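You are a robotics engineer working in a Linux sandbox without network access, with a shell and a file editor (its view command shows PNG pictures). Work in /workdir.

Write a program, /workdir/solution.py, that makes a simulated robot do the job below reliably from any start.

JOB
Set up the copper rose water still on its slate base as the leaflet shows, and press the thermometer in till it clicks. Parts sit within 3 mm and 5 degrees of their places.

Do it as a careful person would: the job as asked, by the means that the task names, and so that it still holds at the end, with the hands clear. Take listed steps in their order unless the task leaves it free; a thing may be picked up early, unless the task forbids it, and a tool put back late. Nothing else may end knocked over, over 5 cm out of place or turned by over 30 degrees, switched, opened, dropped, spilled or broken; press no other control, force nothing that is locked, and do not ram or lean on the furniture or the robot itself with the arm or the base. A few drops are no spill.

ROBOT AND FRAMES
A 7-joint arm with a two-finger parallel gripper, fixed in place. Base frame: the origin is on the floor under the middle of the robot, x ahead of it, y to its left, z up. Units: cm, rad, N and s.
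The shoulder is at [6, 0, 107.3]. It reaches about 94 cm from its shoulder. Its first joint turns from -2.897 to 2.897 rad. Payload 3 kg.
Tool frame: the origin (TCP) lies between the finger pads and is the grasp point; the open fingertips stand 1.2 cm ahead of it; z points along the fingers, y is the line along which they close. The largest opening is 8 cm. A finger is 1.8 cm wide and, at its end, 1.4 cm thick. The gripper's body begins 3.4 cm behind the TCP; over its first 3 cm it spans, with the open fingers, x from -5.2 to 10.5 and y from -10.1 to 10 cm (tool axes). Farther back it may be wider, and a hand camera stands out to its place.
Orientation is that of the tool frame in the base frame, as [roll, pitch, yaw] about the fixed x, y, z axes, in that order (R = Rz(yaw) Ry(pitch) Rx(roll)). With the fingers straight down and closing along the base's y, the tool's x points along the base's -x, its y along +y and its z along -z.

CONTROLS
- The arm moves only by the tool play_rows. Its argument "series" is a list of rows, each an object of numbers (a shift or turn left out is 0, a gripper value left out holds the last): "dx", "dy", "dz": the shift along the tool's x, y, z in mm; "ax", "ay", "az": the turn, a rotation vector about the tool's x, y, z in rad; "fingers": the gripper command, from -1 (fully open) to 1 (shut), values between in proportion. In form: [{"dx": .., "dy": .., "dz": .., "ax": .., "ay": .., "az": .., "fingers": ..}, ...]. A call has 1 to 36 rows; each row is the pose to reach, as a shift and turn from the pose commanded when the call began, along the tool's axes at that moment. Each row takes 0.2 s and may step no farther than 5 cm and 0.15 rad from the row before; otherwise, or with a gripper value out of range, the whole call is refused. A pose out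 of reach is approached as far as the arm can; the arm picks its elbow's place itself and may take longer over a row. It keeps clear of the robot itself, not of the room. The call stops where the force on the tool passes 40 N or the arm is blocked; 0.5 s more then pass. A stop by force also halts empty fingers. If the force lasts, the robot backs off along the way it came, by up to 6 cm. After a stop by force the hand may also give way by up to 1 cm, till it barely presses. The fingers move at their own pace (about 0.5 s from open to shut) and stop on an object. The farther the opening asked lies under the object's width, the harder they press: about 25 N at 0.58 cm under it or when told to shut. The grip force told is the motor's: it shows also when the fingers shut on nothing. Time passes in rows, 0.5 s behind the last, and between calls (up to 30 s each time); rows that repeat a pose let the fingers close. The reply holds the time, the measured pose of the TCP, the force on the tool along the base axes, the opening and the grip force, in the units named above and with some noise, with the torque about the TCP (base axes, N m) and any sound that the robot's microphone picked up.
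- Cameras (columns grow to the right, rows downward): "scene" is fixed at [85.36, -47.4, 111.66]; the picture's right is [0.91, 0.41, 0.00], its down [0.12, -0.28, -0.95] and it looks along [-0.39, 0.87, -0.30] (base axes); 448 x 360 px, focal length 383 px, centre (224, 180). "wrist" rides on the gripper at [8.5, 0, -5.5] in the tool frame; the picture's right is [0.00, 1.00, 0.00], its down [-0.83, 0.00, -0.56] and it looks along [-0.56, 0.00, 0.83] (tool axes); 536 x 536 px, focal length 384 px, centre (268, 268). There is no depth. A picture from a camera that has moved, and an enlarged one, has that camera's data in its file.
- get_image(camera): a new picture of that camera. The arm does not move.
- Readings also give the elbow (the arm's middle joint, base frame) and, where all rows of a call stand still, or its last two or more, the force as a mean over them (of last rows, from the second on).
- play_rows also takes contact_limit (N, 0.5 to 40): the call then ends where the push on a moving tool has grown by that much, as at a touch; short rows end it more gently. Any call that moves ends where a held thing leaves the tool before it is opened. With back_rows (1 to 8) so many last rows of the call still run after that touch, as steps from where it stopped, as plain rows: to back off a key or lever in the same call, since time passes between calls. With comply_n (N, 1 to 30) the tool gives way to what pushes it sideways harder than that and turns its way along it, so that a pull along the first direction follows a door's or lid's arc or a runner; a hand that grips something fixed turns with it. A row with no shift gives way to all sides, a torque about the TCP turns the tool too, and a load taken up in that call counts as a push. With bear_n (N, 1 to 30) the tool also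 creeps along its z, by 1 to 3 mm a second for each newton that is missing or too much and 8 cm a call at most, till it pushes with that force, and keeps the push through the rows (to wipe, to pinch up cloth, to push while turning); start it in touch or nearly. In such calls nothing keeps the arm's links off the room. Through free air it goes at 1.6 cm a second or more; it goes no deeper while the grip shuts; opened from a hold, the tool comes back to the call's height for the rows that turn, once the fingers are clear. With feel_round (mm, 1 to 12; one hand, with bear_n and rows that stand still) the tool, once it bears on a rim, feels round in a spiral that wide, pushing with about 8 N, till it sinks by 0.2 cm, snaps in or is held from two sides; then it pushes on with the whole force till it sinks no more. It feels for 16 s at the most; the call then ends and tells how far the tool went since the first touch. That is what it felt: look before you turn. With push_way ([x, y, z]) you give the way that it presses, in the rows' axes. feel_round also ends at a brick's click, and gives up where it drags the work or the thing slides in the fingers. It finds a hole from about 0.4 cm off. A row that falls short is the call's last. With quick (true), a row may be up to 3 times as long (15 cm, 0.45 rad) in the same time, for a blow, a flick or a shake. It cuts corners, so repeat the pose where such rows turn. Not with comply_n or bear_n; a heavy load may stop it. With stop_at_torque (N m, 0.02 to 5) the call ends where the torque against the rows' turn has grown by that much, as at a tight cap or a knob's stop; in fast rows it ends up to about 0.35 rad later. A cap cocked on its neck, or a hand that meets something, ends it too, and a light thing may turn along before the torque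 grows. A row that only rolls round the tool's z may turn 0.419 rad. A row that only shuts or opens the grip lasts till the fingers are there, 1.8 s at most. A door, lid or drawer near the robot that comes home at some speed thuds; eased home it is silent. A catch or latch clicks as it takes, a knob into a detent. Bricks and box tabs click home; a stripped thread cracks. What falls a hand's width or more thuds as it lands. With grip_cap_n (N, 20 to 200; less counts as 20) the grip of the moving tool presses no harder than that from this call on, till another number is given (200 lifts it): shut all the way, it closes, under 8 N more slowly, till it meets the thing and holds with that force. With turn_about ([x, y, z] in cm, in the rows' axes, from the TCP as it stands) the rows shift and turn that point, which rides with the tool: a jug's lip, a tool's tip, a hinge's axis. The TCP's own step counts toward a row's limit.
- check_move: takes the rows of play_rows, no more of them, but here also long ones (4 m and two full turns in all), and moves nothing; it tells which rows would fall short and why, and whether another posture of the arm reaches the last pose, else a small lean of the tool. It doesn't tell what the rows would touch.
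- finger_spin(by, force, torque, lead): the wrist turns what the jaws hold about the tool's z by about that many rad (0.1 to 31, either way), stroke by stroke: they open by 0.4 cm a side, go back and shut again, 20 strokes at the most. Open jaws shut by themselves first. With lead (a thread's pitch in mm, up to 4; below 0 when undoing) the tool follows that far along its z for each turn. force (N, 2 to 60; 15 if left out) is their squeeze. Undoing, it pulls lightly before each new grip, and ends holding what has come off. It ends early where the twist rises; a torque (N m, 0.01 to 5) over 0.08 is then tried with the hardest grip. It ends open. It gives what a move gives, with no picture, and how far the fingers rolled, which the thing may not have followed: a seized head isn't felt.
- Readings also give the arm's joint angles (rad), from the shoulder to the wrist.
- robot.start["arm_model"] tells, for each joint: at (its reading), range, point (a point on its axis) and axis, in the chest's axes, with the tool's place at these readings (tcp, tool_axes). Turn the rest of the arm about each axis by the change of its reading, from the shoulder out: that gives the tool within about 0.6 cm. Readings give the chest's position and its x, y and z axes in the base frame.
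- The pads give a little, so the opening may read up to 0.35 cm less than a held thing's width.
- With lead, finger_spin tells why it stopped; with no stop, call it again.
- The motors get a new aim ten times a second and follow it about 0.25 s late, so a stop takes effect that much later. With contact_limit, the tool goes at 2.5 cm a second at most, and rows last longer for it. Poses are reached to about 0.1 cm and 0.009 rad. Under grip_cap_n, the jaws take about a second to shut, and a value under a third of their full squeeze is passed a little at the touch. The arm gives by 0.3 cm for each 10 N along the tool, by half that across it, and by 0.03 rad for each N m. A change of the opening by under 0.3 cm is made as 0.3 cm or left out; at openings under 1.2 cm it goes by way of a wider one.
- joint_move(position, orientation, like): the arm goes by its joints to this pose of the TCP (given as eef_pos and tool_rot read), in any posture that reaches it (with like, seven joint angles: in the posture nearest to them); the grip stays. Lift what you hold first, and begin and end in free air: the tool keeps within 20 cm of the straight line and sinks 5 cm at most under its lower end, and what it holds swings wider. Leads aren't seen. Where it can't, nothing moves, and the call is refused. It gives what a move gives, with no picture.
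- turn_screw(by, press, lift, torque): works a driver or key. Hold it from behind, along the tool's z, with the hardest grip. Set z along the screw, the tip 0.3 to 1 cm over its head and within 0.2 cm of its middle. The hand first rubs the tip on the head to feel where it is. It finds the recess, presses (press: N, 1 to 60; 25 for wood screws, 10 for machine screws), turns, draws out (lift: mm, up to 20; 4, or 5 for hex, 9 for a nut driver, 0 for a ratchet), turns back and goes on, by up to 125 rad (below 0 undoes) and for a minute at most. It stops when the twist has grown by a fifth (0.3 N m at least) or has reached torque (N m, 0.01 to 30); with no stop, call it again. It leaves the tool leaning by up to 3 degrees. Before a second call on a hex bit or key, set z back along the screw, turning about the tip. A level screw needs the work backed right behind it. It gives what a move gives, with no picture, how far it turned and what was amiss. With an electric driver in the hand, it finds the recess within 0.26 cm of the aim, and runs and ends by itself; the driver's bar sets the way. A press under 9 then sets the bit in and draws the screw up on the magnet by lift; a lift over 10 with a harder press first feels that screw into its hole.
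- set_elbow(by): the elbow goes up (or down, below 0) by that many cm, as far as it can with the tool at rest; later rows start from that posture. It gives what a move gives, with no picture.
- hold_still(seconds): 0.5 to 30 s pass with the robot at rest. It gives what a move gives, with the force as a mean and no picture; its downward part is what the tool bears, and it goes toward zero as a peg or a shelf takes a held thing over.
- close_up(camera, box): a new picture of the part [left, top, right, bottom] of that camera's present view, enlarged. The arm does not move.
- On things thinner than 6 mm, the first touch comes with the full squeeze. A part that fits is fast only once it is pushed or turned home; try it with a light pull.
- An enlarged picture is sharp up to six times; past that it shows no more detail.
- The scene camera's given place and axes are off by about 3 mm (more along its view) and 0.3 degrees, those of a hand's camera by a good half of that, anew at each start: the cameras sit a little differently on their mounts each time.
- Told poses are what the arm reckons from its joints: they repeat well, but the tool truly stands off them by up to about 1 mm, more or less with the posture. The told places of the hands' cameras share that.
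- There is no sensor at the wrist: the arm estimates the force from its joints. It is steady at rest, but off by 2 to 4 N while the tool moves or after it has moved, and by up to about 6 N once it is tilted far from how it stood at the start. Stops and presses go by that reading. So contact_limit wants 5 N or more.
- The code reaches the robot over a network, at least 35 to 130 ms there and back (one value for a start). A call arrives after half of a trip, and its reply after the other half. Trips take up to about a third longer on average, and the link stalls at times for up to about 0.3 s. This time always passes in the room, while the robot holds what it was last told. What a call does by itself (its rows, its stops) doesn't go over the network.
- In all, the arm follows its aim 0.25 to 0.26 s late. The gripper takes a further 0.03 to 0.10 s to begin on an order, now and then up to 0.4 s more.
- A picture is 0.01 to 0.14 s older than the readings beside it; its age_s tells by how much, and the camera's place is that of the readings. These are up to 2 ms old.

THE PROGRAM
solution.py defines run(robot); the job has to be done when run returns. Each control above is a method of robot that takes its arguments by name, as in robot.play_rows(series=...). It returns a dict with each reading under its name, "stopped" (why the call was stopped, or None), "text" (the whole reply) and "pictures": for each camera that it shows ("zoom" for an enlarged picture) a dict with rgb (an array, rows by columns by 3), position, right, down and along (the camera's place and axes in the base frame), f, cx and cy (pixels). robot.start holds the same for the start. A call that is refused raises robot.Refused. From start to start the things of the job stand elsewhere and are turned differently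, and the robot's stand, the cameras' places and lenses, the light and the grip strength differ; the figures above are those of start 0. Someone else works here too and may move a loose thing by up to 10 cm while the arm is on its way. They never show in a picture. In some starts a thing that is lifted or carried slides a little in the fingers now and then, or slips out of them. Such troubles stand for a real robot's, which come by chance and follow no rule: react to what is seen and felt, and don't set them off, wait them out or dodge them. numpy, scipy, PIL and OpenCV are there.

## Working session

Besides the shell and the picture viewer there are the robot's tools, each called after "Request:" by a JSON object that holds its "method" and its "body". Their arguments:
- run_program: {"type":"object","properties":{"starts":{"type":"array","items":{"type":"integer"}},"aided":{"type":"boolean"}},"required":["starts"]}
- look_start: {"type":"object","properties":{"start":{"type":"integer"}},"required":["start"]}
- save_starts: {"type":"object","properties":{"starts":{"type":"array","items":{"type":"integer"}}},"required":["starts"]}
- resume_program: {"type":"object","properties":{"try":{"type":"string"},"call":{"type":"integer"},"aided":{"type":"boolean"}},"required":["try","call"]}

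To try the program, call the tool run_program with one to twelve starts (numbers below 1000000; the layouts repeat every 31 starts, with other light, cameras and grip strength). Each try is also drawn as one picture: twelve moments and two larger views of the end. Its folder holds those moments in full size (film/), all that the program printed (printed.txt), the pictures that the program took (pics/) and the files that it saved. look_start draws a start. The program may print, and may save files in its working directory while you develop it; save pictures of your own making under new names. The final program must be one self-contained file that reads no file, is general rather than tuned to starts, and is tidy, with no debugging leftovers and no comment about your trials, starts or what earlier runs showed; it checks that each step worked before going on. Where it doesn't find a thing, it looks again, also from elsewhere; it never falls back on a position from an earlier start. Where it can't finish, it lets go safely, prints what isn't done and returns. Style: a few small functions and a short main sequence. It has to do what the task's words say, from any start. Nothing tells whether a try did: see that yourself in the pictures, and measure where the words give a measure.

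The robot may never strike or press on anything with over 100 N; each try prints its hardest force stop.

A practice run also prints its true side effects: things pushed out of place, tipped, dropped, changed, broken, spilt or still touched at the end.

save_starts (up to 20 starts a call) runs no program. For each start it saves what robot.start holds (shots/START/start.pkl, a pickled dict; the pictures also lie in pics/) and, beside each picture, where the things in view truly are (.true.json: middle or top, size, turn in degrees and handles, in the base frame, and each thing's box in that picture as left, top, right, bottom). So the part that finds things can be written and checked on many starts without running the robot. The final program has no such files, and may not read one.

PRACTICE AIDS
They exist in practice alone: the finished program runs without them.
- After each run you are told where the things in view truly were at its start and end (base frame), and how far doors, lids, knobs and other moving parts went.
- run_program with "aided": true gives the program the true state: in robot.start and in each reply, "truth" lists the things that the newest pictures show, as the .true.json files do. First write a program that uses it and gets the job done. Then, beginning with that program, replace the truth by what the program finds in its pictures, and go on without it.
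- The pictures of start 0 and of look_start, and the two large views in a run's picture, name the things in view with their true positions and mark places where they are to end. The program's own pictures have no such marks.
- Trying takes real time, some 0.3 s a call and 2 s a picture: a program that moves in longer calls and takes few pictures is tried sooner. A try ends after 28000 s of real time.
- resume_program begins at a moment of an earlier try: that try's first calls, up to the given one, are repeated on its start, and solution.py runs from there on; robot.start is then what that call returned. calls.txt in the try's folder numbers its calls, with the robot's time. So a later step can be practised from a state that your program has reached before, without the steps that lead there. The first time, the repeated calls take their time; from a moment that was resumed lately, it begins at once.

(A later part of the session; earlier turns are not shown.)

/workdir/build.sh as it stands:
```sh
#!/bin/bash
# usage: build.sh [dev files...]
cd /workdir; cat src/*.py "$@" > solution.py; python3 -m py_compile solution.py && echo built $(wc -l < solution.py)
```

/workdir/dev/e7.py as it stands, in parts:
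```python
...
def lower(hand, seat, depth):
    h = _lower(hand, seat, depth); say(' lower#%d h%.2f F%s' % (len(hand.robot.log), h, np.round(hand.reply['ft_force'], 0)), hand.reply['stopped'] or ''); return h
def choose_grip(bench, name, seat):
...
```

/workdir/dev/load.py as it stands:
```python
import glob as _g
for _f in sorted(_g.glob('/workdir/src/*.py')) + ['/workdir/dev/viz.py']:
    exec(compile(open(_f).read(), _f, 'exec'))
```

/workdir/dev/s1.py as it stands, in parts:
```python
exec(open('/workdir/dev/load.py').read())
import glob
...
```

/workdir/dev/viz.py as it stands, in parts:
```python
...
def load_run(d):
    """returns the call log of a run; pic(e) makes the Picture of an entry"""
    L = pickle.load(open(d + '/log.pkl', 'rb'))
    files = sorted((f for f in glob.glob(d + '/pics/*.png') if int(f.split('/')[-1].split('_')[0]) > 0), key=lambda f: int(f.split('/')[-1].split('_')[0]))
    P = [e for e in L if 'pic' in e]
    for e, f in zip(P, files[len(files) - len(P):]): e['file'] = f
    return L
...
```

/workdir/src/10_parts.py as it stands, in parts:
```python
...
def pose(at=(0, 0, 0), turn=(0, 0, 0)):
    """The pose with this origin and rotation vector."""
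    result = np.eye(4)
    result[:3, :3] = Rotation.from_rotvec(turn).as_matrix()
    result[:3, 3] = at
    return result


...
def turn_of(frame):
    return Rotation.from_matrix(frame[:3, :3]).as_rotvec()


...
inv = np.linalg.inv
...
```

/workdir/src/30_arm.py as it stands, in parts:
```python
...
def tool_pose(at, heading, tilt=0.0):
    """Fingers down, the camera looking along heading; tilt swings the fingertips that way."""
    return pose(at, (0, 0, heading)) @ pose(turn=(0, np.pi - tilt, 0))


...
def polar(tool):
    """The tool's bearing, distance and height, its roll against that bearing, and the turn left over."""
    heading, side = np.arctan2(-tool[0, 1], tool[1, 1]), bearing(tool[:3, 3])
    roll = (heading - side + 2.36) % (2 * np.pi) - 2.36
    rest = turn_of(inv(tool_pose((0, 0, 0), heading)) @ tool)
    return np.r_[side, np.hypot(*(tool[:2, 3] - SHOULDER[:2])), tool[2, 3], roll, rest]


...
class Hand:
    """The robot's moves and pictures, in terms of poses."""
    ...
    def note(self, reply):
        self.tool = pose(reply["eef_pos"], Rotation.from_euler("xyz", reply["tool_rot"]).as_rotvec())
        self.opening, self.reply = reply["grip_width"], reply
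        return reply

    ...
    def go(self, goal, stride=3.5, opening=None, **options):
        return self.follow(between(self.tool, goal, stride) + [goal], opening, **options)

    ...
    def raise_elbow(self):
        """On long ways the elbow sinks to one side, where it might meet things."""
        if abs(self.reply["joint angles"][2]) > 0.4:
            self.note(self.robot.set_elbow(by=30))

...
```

Request:
{"method": "run_program", "body": {"starts": [9], "aided": true}}

```text
start 9: the program ran to its end; ended at 576 s after 329 calls; force stops 0; side effects: none; picture: runs/011_start9/film.png
truly, at the start (base frame, cm): spirit burner middle [51.9, -7.3, 75.6], turned 145.0 degrees; wick holder middle [41.6, -22.5, 77.7], turned -135.0 degrees; stove ring middle [85.9, -35.4, 77.3], turned 119.0 degrees; copper boiler middle [73.4, -29.4, 77.8], turned 131.0 degrees; sieve plate middle [54.4, -16.5, 74.9], turned -52.0 degrees; copper column middle [65.4, -15.4, 77.1], turned -29.0 degrees; petal basket middle [67.9, 0.5, 76.8], turned 160.0 degrees; copper helmet middle [82.8, -4.6, 77.1], turned -128.0 degrees; rose water bottle middle [32.5, -37.5, 77.4], turned 112.0 degrees; steel funnel middle [33.3, -22.3, 76.0], turned 81.0 degrees; tripod middle [41.8, -62.3, 80.2], turned 174.0 degrees; cooler pot middle [29.9, -54.0, 77.9], turned 1.0 degrees; cooling coil middle [66.9, -42.0, 79.7], turned 22.0 degrees; cooler lid middle [12.0, -60.7, 75.1], turned 85.0 degrees; swan neck pipe middle [42.6, -29.9, 78.5], turned -135.0 degrees; dial thermometer middle [26.0, -33.1, 75.3], turned 99.0 degrees
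truly, at the end (base frame, cm): spirit burner middle [55.4, -32.1, 77.4], turned 149.0 degrees; stove ring middle [85.9, -35.4, 77.3], turned 119.0 degrees; copper boiler middle [46.9, -34.3, 80.3], turned 113.0 degrees; sieve plate middle [54.8, -16.9, 74.9], turned -52.0 degrees; copper column middle [37.2, -39.4, 78.4], turned -65.0 degrees; petal basket middle [51.9, -22.5, 76.5], turned -150.0 degrees; copper helmet middle [64.1, -37.5, 76.5], turned -155.0 degrees; rose water bottle middle [32.3, -37.3, 77.4], turned 113.0 degrees; steel funnel middle [44.4, -42.9, 77.9], turned 96.0 degrees; tripod middle [44.7, -43.3, 82.0], turned -135.0 degrees; cooler pot middle [44.4, -43.0, 91.1], turned 17.0 degrees; cooling coil middle [70.1, -45.0, 77.5], turned 68.0 degrees; cooler lid middle [12.0, -60.7, 75.1], turned 85.0 degrees; swan neck pipe middle [42.6, -29.9, 78.5], turned -135.0 degrees; dial thermometer middle [26.0, -33.1, 75.3], turned 99.0 degrees; leaflet middle [66.1, -65.4, 87.3], turned -135.0 degrees
stove ring: the arm did not get where it was sent
sieve plate: the lift was stopped: stopped in row 7: the held thing left the tool; the commanded pose is now the measured one
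column: it does not sit in its place
petal basket: it does not sit in its place
helmet: it does not sit in its place
bottle: the fingers met something
funnel: it does not sit in its place
name)
         ~~~~~~~~~^^^^^^^^^^^^^^^^^^^
  File "solution.py", line 959, in fit_part
    cost, grip = choose_grip(bench, name, seat)
                 ~~~~~~~~~~~^^^^^^^^^^^^^^^^^^^
  File "solution.py", line 1036, in choose_grip
    c, g = _choose_grip(bench, name, seat); say(' cost %.1f tilt %.0f' % (c, -1 if g is None else 180 - np.degrees(lean_of(g)))); return c, g
           ~~~~~~~~~~~~^^^^^^^^^^^^^^^^^^^
  File "solution.py", line 841, in choose_grip
    frame, gaps, best = bench.poses[name], bench.gauge(name), (np.inf, None)
                        ~~~~~~~~~~~^^^^^^
KeyError: 'coil'

calls 329 time 927
```

```bash
cd /workdir && cat runs/011_start9/note.txt | cut -c1-220 | head -120
```

```text
burner #34 t70/69 q3 0.0
 cost 0.2 tilt 0
 see#38 0.58 d[-0.04 -0.04 -0.07] e[-0.02 -0.06 -0.08] t0/0.0
 grip#46 w4.62 d[ 0.   -0.07  0.03][-0.   -0.    0.01] e[-0.02 -0.01 -0.09] t0/0.2
 grip#48 w4.62 d[-0.02  0.04 -0.01][0.   0.   0.01] e[-0.01 -0.03 -0.12] t0/0.3
 lower#52 h-0.03 F[-0. -2. -0.] 
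 see#56 0.65 d[ 0.04  0.01 -0.09] e[-0.01 -0.04 -0.09] t0/0.2
wick #56 t131/100 q3 0.0
 cost 1.7 tilt 0
 see#60 0.47 d[-0.07  0.03  0.04] e[-0.11  0.07 -0.06] t0/0.8
 grip#68 w1.97 d[-0.15 -0.02  0.1 ][-0.01  0.02  0.01] e[ 0.01 -0.06 -0.14] t0/1.0
 grip#70 w1.97 d[-0.01  0.01  0.07][0.01 0.02 0.01] e[ 0.04 -0.05 -0.16] t1/1.1
 lower#74 h-0.00 F[ 3. -2.  1.] 
 see#78 0.48 d[ 0.13  0.04 -0.18] e[ 0.06 -0.02 -0.23] t0/1.5
ring #78 t161/121 q3 0.0
 cost 3.1 tilt 30
 TROUBLE#83 the arm did not get where it was sent
boiler #83 t171/127 q3 0.1
 cost 0.0 tilt 0
 see#87 0.59 d[-0.03 -0.06  0.02] e[-0.06 -0.04  0.01] t0/0.3
 grip#95 w5.68 d[0.04 0.   0.07][-0.    0.   -0.01] e[-0.06 -0.03  0.01] t0/0.1
 grip#97 w5.68 d[0.   0.04 0.04][-0. -0.  0.] e[-0.15  0.05 -0.02] t0/0.1
 lower#101 h-0.07 F[ 3.  1. -2.] 
 see#105 0.34 d[-0.1   0.18 -0.22] e[-0.22  0.17  0.54] t0/1.3
sieve #105 t202/150 q3 -0.2
 cost 2.8 tilt 10
 see#109 0.68 d[ 0.    0.04 -0.03] e[-0.02  0.04 -0.04] t0/0.3
 TROUBLE#115 the lift was stopped: stopped in row 7: the held thing left the tool; the commanded pose is now the measured one
column #118 t223/161 q3 -0.3
 cost 0.0 tilt 0
 see#122 0.71 d[-0.05 -0.02 -0.06] e[-0.03 -0.04 -0.06] t0/0.1
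 grip#130 w5.68 d[-0.02 -0.04 -0.02][-0.    0.    0.01] e[-0.1  -0.04 -0.07] t0/0.1
 grip#132 w5.68 d[-0.01  0.02  0.04][0.   0.   0.01] e[-0.09 -0.02 -0.05] t0/0.1
 lower#136 h-0.09 F[ 0.  2. -1.] 
 see#140 0.02 d[-0.07  0.22  0.03] e[17.93  7.97 12.98] t70/3.2
 TROUBLE#140 it does not sit in its place
basket #140 t257/189 q3 -0.2
 cost 1.5 tilt 0
 see#144 0.62 d[-0.02 -0.02 -0.06] e[-0.03 -0.09 -0.08] t0/0.1
 grip#152 w1.02 d[-0.01 -0.01 -0.06][ 0.   -0.   -0.02] e[-0.01 -0.12 -0.05] t0/0.3
 grip#154 w1.02 d[0.02 0.04 0.  ][ 0.   -0.    0.01] e[-0.06  0.02 -0.07] t0/0.2
 lower#164 h-0.06 F[1. 0. 1.] 
 see#168 0.06 d[-0.12 -0.14  0.11] e[ 2.83 -4.29 13.65] t89/0.8
 TROUBLE#168 it does not sit in its place
helmet #168 t298/220 q3 -0.2
 cost 0.0 tilt 0
 see#172 0.62 d[-0.02  0.07 -0.09] e[-0.09  0.03 -0.11] t0/0.6
 grip#180 w1.73 d[-0.02 -0.14 -0.1 ][ 0. -0.  0.] e[-0.01 -0.05 -0.04] t0/0.5
 grip#182 w1.73 d[0.04 0.03 0.04][-0.  0.  0.] e[-0.09 -0.02 -0.04] t0/0.2
 lower#189 h-0.02 F[ 1. -1.  0.] 
 see#193 0.07 d[ 0.04 -0.16 -0.13] e[-8.81  5.29 19.92] t126/2.3
 TROUBLE#193 it does not sit in its place
bottle #193 t334/249 q3 -0.2
 cost 0.2 tilt 0
 see#198 0.49 d[-0.08  0.14  0.06] e[0.04 0.13 0.02] t0/0.1
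 TROUBLE#200 the fingers met something
funnel #200 t345/256 q3 -0.3
 cost 0.0 tilt 0
 see#204 0.72 d[-0.06 -0.03 -0.04] e[-0.03  0.02 -0.01] t0/0.2
 grip#212 w4.11 d[-0.   -0.07  0.02][-0.01 -0.   -0.  ] e[-0.06 -0.02 -0.02] t0/0.3
 grip#214 w4.11 d[-0. -0. -0.][ 0.   -0.    0.01] e[-0.02 -0.04 -0.03] t0/0.2
 lower#218 h-0.06 F[0. 0. 1.] 
 see#222 0.07 d[ 0.01 -0.05 -0.09] e[ 0.08 -0.09  5.11] t0/2.9
 TROUBLE#222 it does not sit in its place
tripod #222 t377/280 q3 -0.4
 cost 0.0 tilt 0
 see#227 0.69 d[-0.02 -0.   -0.  ] e[-0.38  0.7  -0.  ] t0/0.1
 grip#235 w0.37 d[-0.02  0.08 -0.03][ 0.01 -0.   -0.  ] e[-0.38  0.79 -0.03] t1/1.1
 grip#237 w0.37 d[ 0.02 -0.04  0.01][-0.  0.  0.] e[-0.79  0.21 -0.03] t0/0.3
 lower#247 h0.02 F[-0.  0.  2.] 
 see#251 0.63 d[0.02 0.04 0.01] e[-0.75  0.2  -0.04] t0/0.1
pot #251 t419/317 q3 -0.2
 cost 0.0 tilt 0
 see#255 0.54 d[-0.04  0.01 -0.07] e[-0.01  0.02 -0.09] t0/0.2
 grip#263 w0.44 d[ 0.1  -0.02 -0.06][ 0.01 -0.    0.02] e[-0.08  0.07 -0.02] t1/1.1
 grip#265 w0.44 d[ 0.02 -0.    0.01][-0.    0.    0.01] e[-0.04  0.03 -0.06] t1/0.4
 lower#269 h0.06 F[ 0. -2.  2.] 
 see#273 0.53 d[-0.04 -0.01  0.04] e[-0.03 -0.02 -0.08] t0/0.2
coil #273 t451/347 q3 -0.2
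 AGAIN coil lost
Traceback (most recent call last):
  File "solution.py", line 1052, in run
    try: _run(robot)
         ~~~~^^^^^^^
  File "solution.py", line 976, in run
    fit_part(hand, bench, name)
    ~~~~~~~~^^^^^^^^^^^^^^^^^^^
  File "solution.py", line 1039, in fit_part
    try: _fit_part(hand, bench, name)
         ~~~~~~~~~^^^^^^^^^^^^^^^^^^^
  File "solution.py", line 959, in fit_part
    cost, grip = choose_grip(bench, name, seat)
                 ~~~~~~~~~~~^^^^^^^^^^^^^^^^^^^
  File "solution.py", line 1036, in choose_grip
    c, g = _choose_grip(bench, name, seat); say(' cost %.1f tilt %.0f' % (c, -1 if g is None else 180 - np.degrees(lean_of(g)))); return c, g
           ~~~~~~~~~~~~^^^^^^^^^^^^^^^^^^^
  File "solution.py", line 841, in choose_grip
    frame, gaps, best = bench.poses[name], bench.gauge(name), (np.inf, None)
                        ~~~~~~~~~~~^^^^^^
KeyError: 'coil'
```

View /workdir/runs/011_start9/film.png

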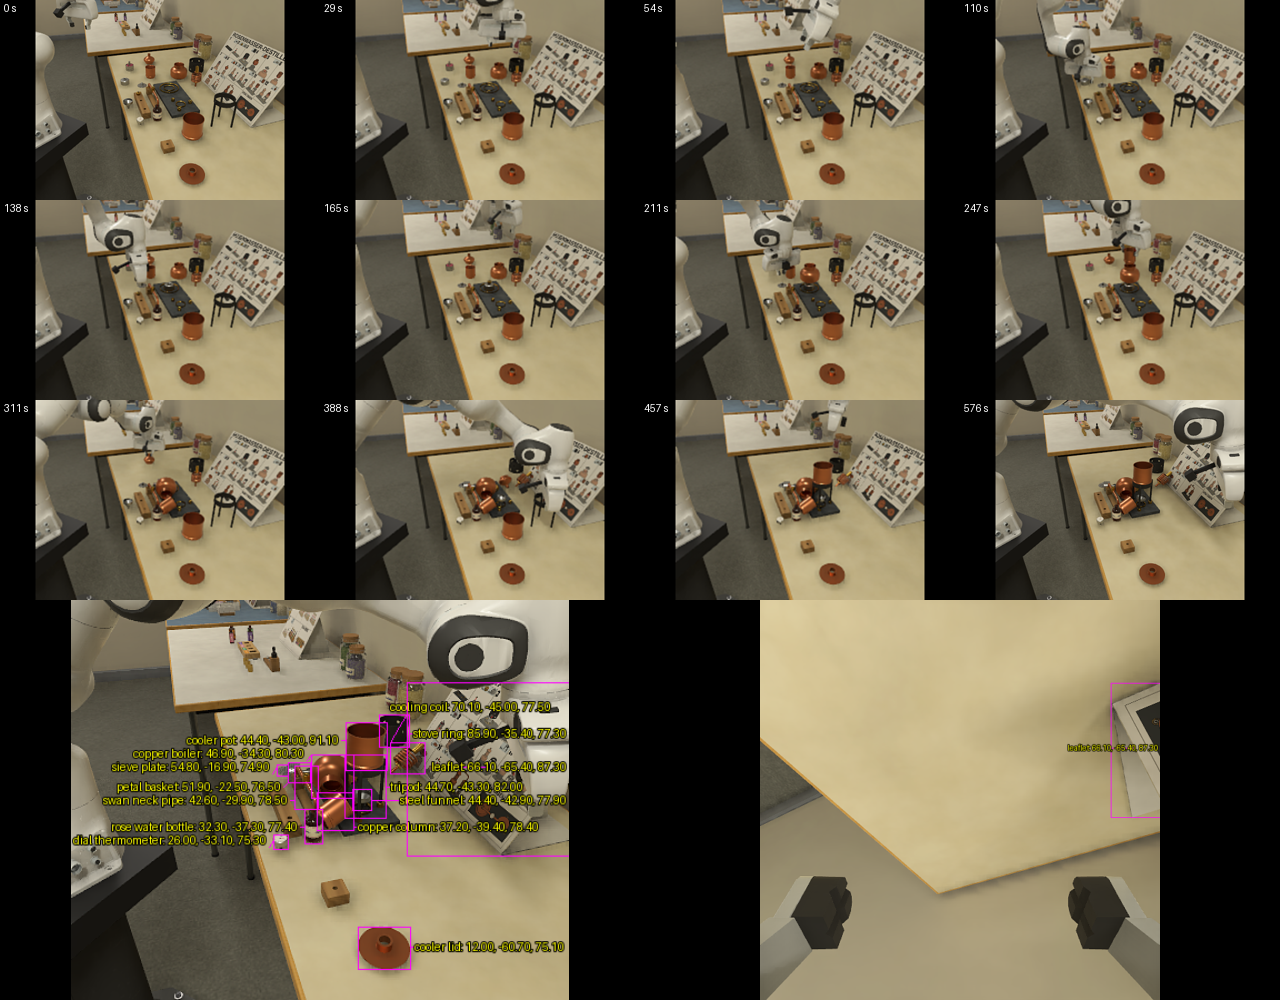

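```bash
cd /workdir && cat > dev/calls.py <<'E'
exec(open('/workdir/dev/load.py').read())
import sys
L=pickle.load(open(sys.argv[1]+'/log.pkl','rb'))
for e in L[int(sys.argv[2])-1:int(sys.argv[3])]:
    s=e['state']; T=pose(s['eef_pos'],Rotation.from_euler('xyz',s['tool_rot']).as_rotvec())
    if 'pic' in e: print(e['n'],e['name'],e['tag']); continue
    print(e['n'],e['name'],e['rows'],e['kw'] or '',np.round(s['eef_pos'],2),'pol',polar(T)[[1,3,4,5]].round(2),'q',np.round(s['joint angles'],1),'F',np.round(s['ft_force'],0),'w',s['grip_width'],s['stopped'] or '')
    if len(sys.argv)>4: print('    ',e['text'][:int(sys.argv[4])].replace('\n',' | '))
E
python3 dev/calls.py runs/011_start9 79 83 420;  python3 dev/calls.py runs/011_start9 110 118; python3 dev/calls.py runs/011_start9 39 55
```

```text
79 play_rows 12  [ 75.85 -30.98 100.84] pol [76.41  0.   -0.   -0.15] q [-0.4  0.7 -0.   1.3  0.   1.  -0. ] F [-2. -1.  1.] w 7.96 
     clock: 164.7 | eef_pos: [75.85, -30.98, 100.84] | tool_rot: [-3.142, 0.152, 2.728] | ft_force: [-1.8, -1.4, 1.0] | mean force: [-0.79, -1.34, 1.12] | ft_torque: [0.34, -0.28, 0.07] | grip_width: 7.96 | grip_force: 0.1 | joint angles: [-0.415, 0.663, -0.003, 1.302, 0.002, 1.023, -0.005] | elbow: [29.68, -10.5, 127.1] | joints allow a turn about the tool's z of: [2.269, -3.84] | chest position: [-0.0, 0.01, 107.32] | chest axes: [[1.0, 0.0, 0
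80 get_image 
81 play_rows 26  [ 77.83 -32.99  96.84] pol [79.04  0.82  0.    0.07] q [-0.4  1.2  0.1  0.5 -0.1  1.6 -0.8] F [ 0. -3.  0.] w 1.67 
     clock: 168.9 | eef_pos: [77.83, -32.99, 96.84] | tool_rot: [-3.141, -0.065, -2.752] | ft_force: [0.3, -2.8, 0.3] | ft_torque: [0.48, -0.1, 0.03] | grip_width: 1.67 | grip_force: 0.1 | joint angles: [-0.438, 1.171, 0.07, 0.463, -0.112, 1.555, -0.794] | elbow: [35.52, -13.2, 112.01] | out of reach, approached as far as the arm can: row 10 (row 10: the arm is stretched; short by 0.8 cm and 0.105 rad) | joints allow a turn about the tool's 
82 play_rows 19  [ 77.78 -33.03  96.85] pol [79.01  0.84 -0.    0.07] q [-0.4  1.2  0.1  0.5 -0.1  1.6 -0.8] F [ 0. -1.  0.] w 1.67 
     clock: 170.2 | eef_pos: [77.78, -33.03, 96.85] | tool_rot: [3.14, -0.067, -2.737] | ft_force: [0.0, -1.1, 0.4] | ft_torque: [0.3, -0.1, 0.14] | grip_width: 1.67 | grip_force: 0.0 | joint angles: [-0.438, 1.169, 0.072, 0.464, -0.113, 1.555, -0.81] | elbow: [35.5, -13.2, 112.1] | out of reach, approached as far as the arm can: row 3 (row 3: the arm is stretched; short by 0.4 cm and 0.087 rad) | joints allow a turn about the tool's z of: [
83 play_rows 19  [ 77.76 -32.99  96.83] pol [78.98  0.85  0.    0.07] q [-0.4  1.2  0.1  0.5 -0.1  1.6 -0.8] F [ 0. -1.  0.] w 1.67 
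     clock: 171.4 | eef_pos: [77.76, -32.99, 96.83] | tool_rot: [-3.14, -0.073, -2.718] | ft_force: [0.0, -0.6, 0.2] | ft_torque: [0.31, -0.03, 0.03] | grip_width: 1.67 | grip_force: 0.1 | joint angles: [-0.435, 1.168, 0.068, 0.466, -0.119, 1.555, -0.826] | elbow: [35.5, -13.09, 112.1] | out of reach, approached as far as the arm can: row 3 (row 3: the arm is stretched; short by 0.4 cm and 0.105 rad) | joints allow a turn about the tool's z 
110 play_rows 4  [ 54.32 -16.42  78.26] pol [51.03 -1.77 -0.01  0.17] q [-0.1  0.5 -0.2  2.3  0.7  0.4  1.2] F [ 1.  0. -0.] w 1.7 
111 play_rows 6 {'contact_limit': 6} [ 54.42 -16.51  75.82] pol [51.16 -1.76 -0.    0.17] q [-0.2  0.5 -0.1  2.3  0.7  0.4  1.1] F [ 1. -2. -2.] w 1.7 
112 play_rows 2 {'contact_limit': 6} [ 54.41 -16.5   75.72] pol [51.14 -1.77 -0.    0.17] q [-0.2  0.5 -0.1  2.3  0.7  0.4  1.1] F [ 1. -1. -2.] w 1.7 
113 play_rows 2 {'contact_limit': 6} [ 54.36 -16.42  75.84] pol [51.07 -1.77 -0.    0.17] q [-0.2  0.5 -0.1  2.3  0.7  0.4  1.1] F [ 1. -1. -2.] w 1.7 
114 play_rows 1 {'grip_cap_n': 35} [ 54.36 -16.45  75.84] pol [51.08 -1.77 -0.    0.17] q [-0.1  0.5 -0.2  2.3  0.7  0.4  1.2] F [ 0. -1. -1.] w 0.99 
115 play_rows 7  [ 54.32 -16.43  79.82] pol [51.04 -1.77 -0.    0.17] q [-0.1  0.4 -0.2  2.3  0.6  0.4  1.2] F [ 0. -1. -1.] w 0.0 stopped in row 7: the held thing left the tool; the commanded pose is now the measured one
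116 play_rows 1  [ 54.32 -16.43  79.82] pol [51.04 -1.77 -0.    0.17] q [-0.1  0.4 -0.2  2.3  0.6  0.4  1.2] F [ 0. -1. -0.] w 1.7 
117 play_rows 6  [ 54.31 -16.4   82.35] pol [51.02 -1.77 -0.    0.17] q [-0.1  0.4 -0.3  2.3  0.6  0.5  1.3] F [ 0. -1. -1.] w 1.7 
118 play_rows 3  [ 54.3  -16.45  85.86] pol [51.02 -1.77 -0.    0.17] q [-0.   0.3 -0.3  2.4  0.5  0.5  1.4] F [ 0. -2. -1.] w 1.7 
39 play_rows 4  [51.9  -7.37 78.46] pol [46.49  0.42  0.    0.  ] q [-0.2  0.4  0.   2.5 -0.1  0.3 -0.4] F [-1. -0.  2.] w 5.98 
40 play_rows 6 {'contact_limit': 6} [51.83 -7.38 76.  ] pol [46.42  0.43  0.    0.  ] q [-0.2  0.4  0.   2.5 -0.1  0.2 -0.4] F [ 1. -0.  1.] w 5.98 
41 play_rows 2 {'contact_limit': 6} [51.94 -7.34 76.  ] pol [46.52  0.42 -0.01  0.  ] q [-0.2  0.4  0.   2.5 -0.1  0.2 -0.4] F [ 1. -0.  1.] w 5.98 
42 play_rows 2 {'contact_limit': 6} [51.84 -7.37 76.09] pol [46.43  0.42  0.    0.  ] q [-0.2  0.4  0.   2.5 -0.1  0.2 -0.4] F [1. 1. 0.] w 5.98 
43 play_rows 1 {'grip_cap_n': 35} [51.83 -7.38 76.08] pol [46.42  0.42  0.    0.  ] q [-0.2  0.4  0.   2.5 -0.1  0.2 -0.4] F [1. 1. 0.] w 4.62 
44 play_rows 7  [51.82 -7.35 80.07] pol [46.41  0.42  0.    0.  ] q [-0.2  0.3  0.1  2.5 -0.1  0.3 -0.4] F [-0. -1. -0.] w 4.62 
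45 play_rows 4  [51.82 -7.36 84.09] pol [46.41  0.42  0.    0.  ] q [-0.2  0.2  0.1  2.5 -0.   0.4 -0.4] F [-0. -0. -2.] w 4.62 
46 close_up grip burner
47 play_rows 12  [ 55.31 -32.02  81.05] pol [58.79  0.85  0.   -0.  ] q [-0.6  0.5  0.   2.1 -0.   0.5 -0.8] F [-1. -1.  1.] w 4.62 
48 close_up grip burner
49 play_rows 6 {'contact_limit': 6} [ 55.33 -32.02  78.88] pol [58.81  0.86  0.    0.01] q [-0.6  0.6  0.   2.1 -0.   0.5 -0.8] F [-0. -1. -1.] w 4.62 
50 play_rows 2 {'contact_limit': 6} [ 55.24 -32.07  78.86] pol [58.76  0.86  0.    0.01] q [-0.6  0.6  0.   2.1 -0.   0.5 -0.8] F [ 0. -1. -1.] w 4.62 
51 play_rows 2 {'contact_limit': 6} [ 55.24 -32.05  78.92] pol [58.75  0.86  0.   -0.  ] q [-0.6  0.6  0.   2.1 -0.   0.5 -0.8] F [ 0. -1. -1.] w 4.62 
52 play_rows 8 {'contact_limit': 6} [ 55.34 -32.02  77.94] pol [58.82  0.86  0.    0.01] q [-0.6  0.6  0.   2.  -0.   0.5 -0.8] F [-0. -2. -0.] w 4.62 
53 play_rows 1  [ 55.34 -32.02  77.95] pol [58.82  0.86  0.    0.01] q [-0.6  0.6  0.   2.  -0.   0.5 -0.8] F [-1. -2.  0.] w 6.02 
54 play_rows 6  [ 55.31 -32.    80.39] pol [58.78  0.86  0.    0.01] q [-0.6  0.5  0.   2.1 -0.   0.5 -0.8] F [ 1.  0. -1.] w 6.02 
55 play_rows 3  [ 55.31 -31.98  83.94] pol [58.77  0.86  0.    0.01] q [-0.6  0.5  0.   2.1 -0.   0.6 -0.8] F [-0. -1.  0.] w 6.02 
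```

```bash
cd /workdir && cat > dev/e8.py <<'E'
def run(robot):
    hand = Hand(robot); hand.go(tool_pose((56, -10, 100), 0.3)); T = hand.tool.copy(); out = []
    def step(**r):
        hand.note(robot.play_rows(series=[r, r])); d = inv(T) @ hand.tool
        out.append('%s -> %s %s' % (r, (10 * d[:3, 3]).round(1), (1000 * turn_of(d)).round(0)))
    for r in (dict(dx=0), dict(dx=0), dict(dx=.2), dict(dx=.2), dict(dx=.2), dict(dx=-.6), dict(dx=0), dict(dy=.5), dict(dy=-.5), dict(dz=10), dict(dz=10), dict(dz=0), dict(dz=-20), dict(dz=0), dict(ay=.004), dict(ay=-.004), dict(dx=1), dict(dx=-1)): step(**r)
    print('\n'.join(out))
E
./build.sh dev/log.py dev/e8.py
```

```text
built 1016
```

Request:
{"method": "run_program", "body": {"starts": [9], "aided": true}}

```text
start 9: the program ran to its end; ended at 21 s after 19 calls; force stops 0; side effects: none; picture: runs/012_start9/film.png
truly, at the start (base frame, cm): spirit burner middle [51.9, -7.3, 75.6], turned 145.0 degrees; wick holder middle [41.6, -22.5, 77.7], turned -135.0 degrees; stove ring middle [85.9, -35.4, 77.3], turned 119.0 degrees; copper boiler middle [73.4, -29.4, 77.8], turned 131.0 degrees; sieve plate middle [54.4, -16.5, 74.9], turned -52.0 degrees; copper column middle [65.4, -15.4, 77.1], turned -29.0 degrees; petal basket middle [67.9, 0.5, 76.8], turned 160.0 degrees; copper helmet middle [82.8, -4.6, 77.1], turned -128.0 degrees; rose water bottle middle [32.5, -37.5, 77.4], turned 112.0 degrees; steel funnel middle [33.3, -22.3, 76.0], turned 81.0 degrees; tripod middle [41.8, -62.3, 80.2], turned 174.0 degrees; cooler pot middle [29.9, -54.0, 77.9], turned 1.0 degrees; cooling coil middle [66.9, -42.0, 79.7], turned 22.0 degrees; cooler lid middle [12.0, -60.7,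 75.1], turned 85.0 degrees; swan neck pipe middle [42.6, -29.9, 78.5], turned -135.0 degrees; dial thermometer middle [26.0, -33.1, 75.3], turned 99.0 degrees
truly, at the end (base frame, cm): spirit burner middle [51.9, -7.3, 75.6], turned 145.0 degrees; wick holder middle [41.6, -22.5, 77.7], turned -135.0 degrees; stove ring middle [85.9, -35.4, 77.3], turned 119.0 degrees; copper boiler middle [73.4, -29.4, 77.8], turned 131.0 degrees; sieve plate middle [54.4, -16.5, 74.9], turned -52.0 degrees; copper column middle [65.4, -15.4, 77.1], turned -29.0 degrees; petal basket middle [67.9, 0.5, 76.8], turned 160.0 degrees; copper helmet middle [82.8, -4.6, 77.1], turned -128.0 degrees; rose water bottle middle [32.5, -37.5, 77.4], turned 112.0 degrees; steel funnel middle [33.3, -22.3, 76.0], turned 81.0 degrees; tripod middle [41.8, -62.3, 80.2], turned 174.0 degrees; cooler pot middle [29.9, -54.0, 77.9], turned 1.0 degrees; cooling coil middle [66.9, -42.0, 79.7], turned 22.0 degrees; cooler lid middle [12.0, -60.7, 75.1], turned 85.0 degrees; swan neck pipe middle [42.6, -29.9, 78.5], turned -135.0 degrees; dial thermometer middle [26.0, -33.1, 75.3], turned 99.0 degrees
{'dx': 0} -> [ 0.1  0.3 -0.1] [-0. -0. -0.]
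{'dx': 0} -> [0.1 0.3 0. ] [-0. -0. -0.]
{'dx': 0.2} -> [ 0.1  0.3 -0.1] [-0. -0. -0.]
{'dx': 0.2} -> [ 0.1  0.3 -0.1] [-0. -0. -0.]
{'dx': 0.2} -> [ 0.1  0.3 -0.1] [-0. -0. -0.]
{'dx': -0.6} -> [ 0.1  0.3 -0.1] [-0. -0. -0.]
{'dx': 0} -> [ 0.1  0.3 -0.1] [-0. -0. -0.]
{'dy': 0.5} -> [ 0.1  0.3 -0.1] [-0. -0. -0.]
{'dy': -0.5} -> [ 0.1  0.3 -0.1] [-0. -0. -0.]
{'dz': 10} -> [0.1 0.3 9.9] [-0. -0. -0.]
{'dz': 10} -> [ 0.2  0.2 20.2] [-0. -0. -0.]
{'dz': 0} -> [ 0.1  0.2 20. ] [-0. -0. -0.]
{'dz': -20} -> [0.1 0.4 0.1] [-0. -0. -0.]
{'dz': 0} -> [0.2 0.5 0.3] [-0. -0. -0.]
{'ay': 0.004} -> [0.2 0.5 0.3] [-0. -0. -0.]
{'ay': -0.004} -> [0.2 0.5 0.3] [-0. -0. -0.]
{'dx': 1} -> [0.9 0.2 0.3] [-0. -0. -0.]
{'dx': -1} -> [0.1 0.4 0.2] [-0. -0. -0.]
```

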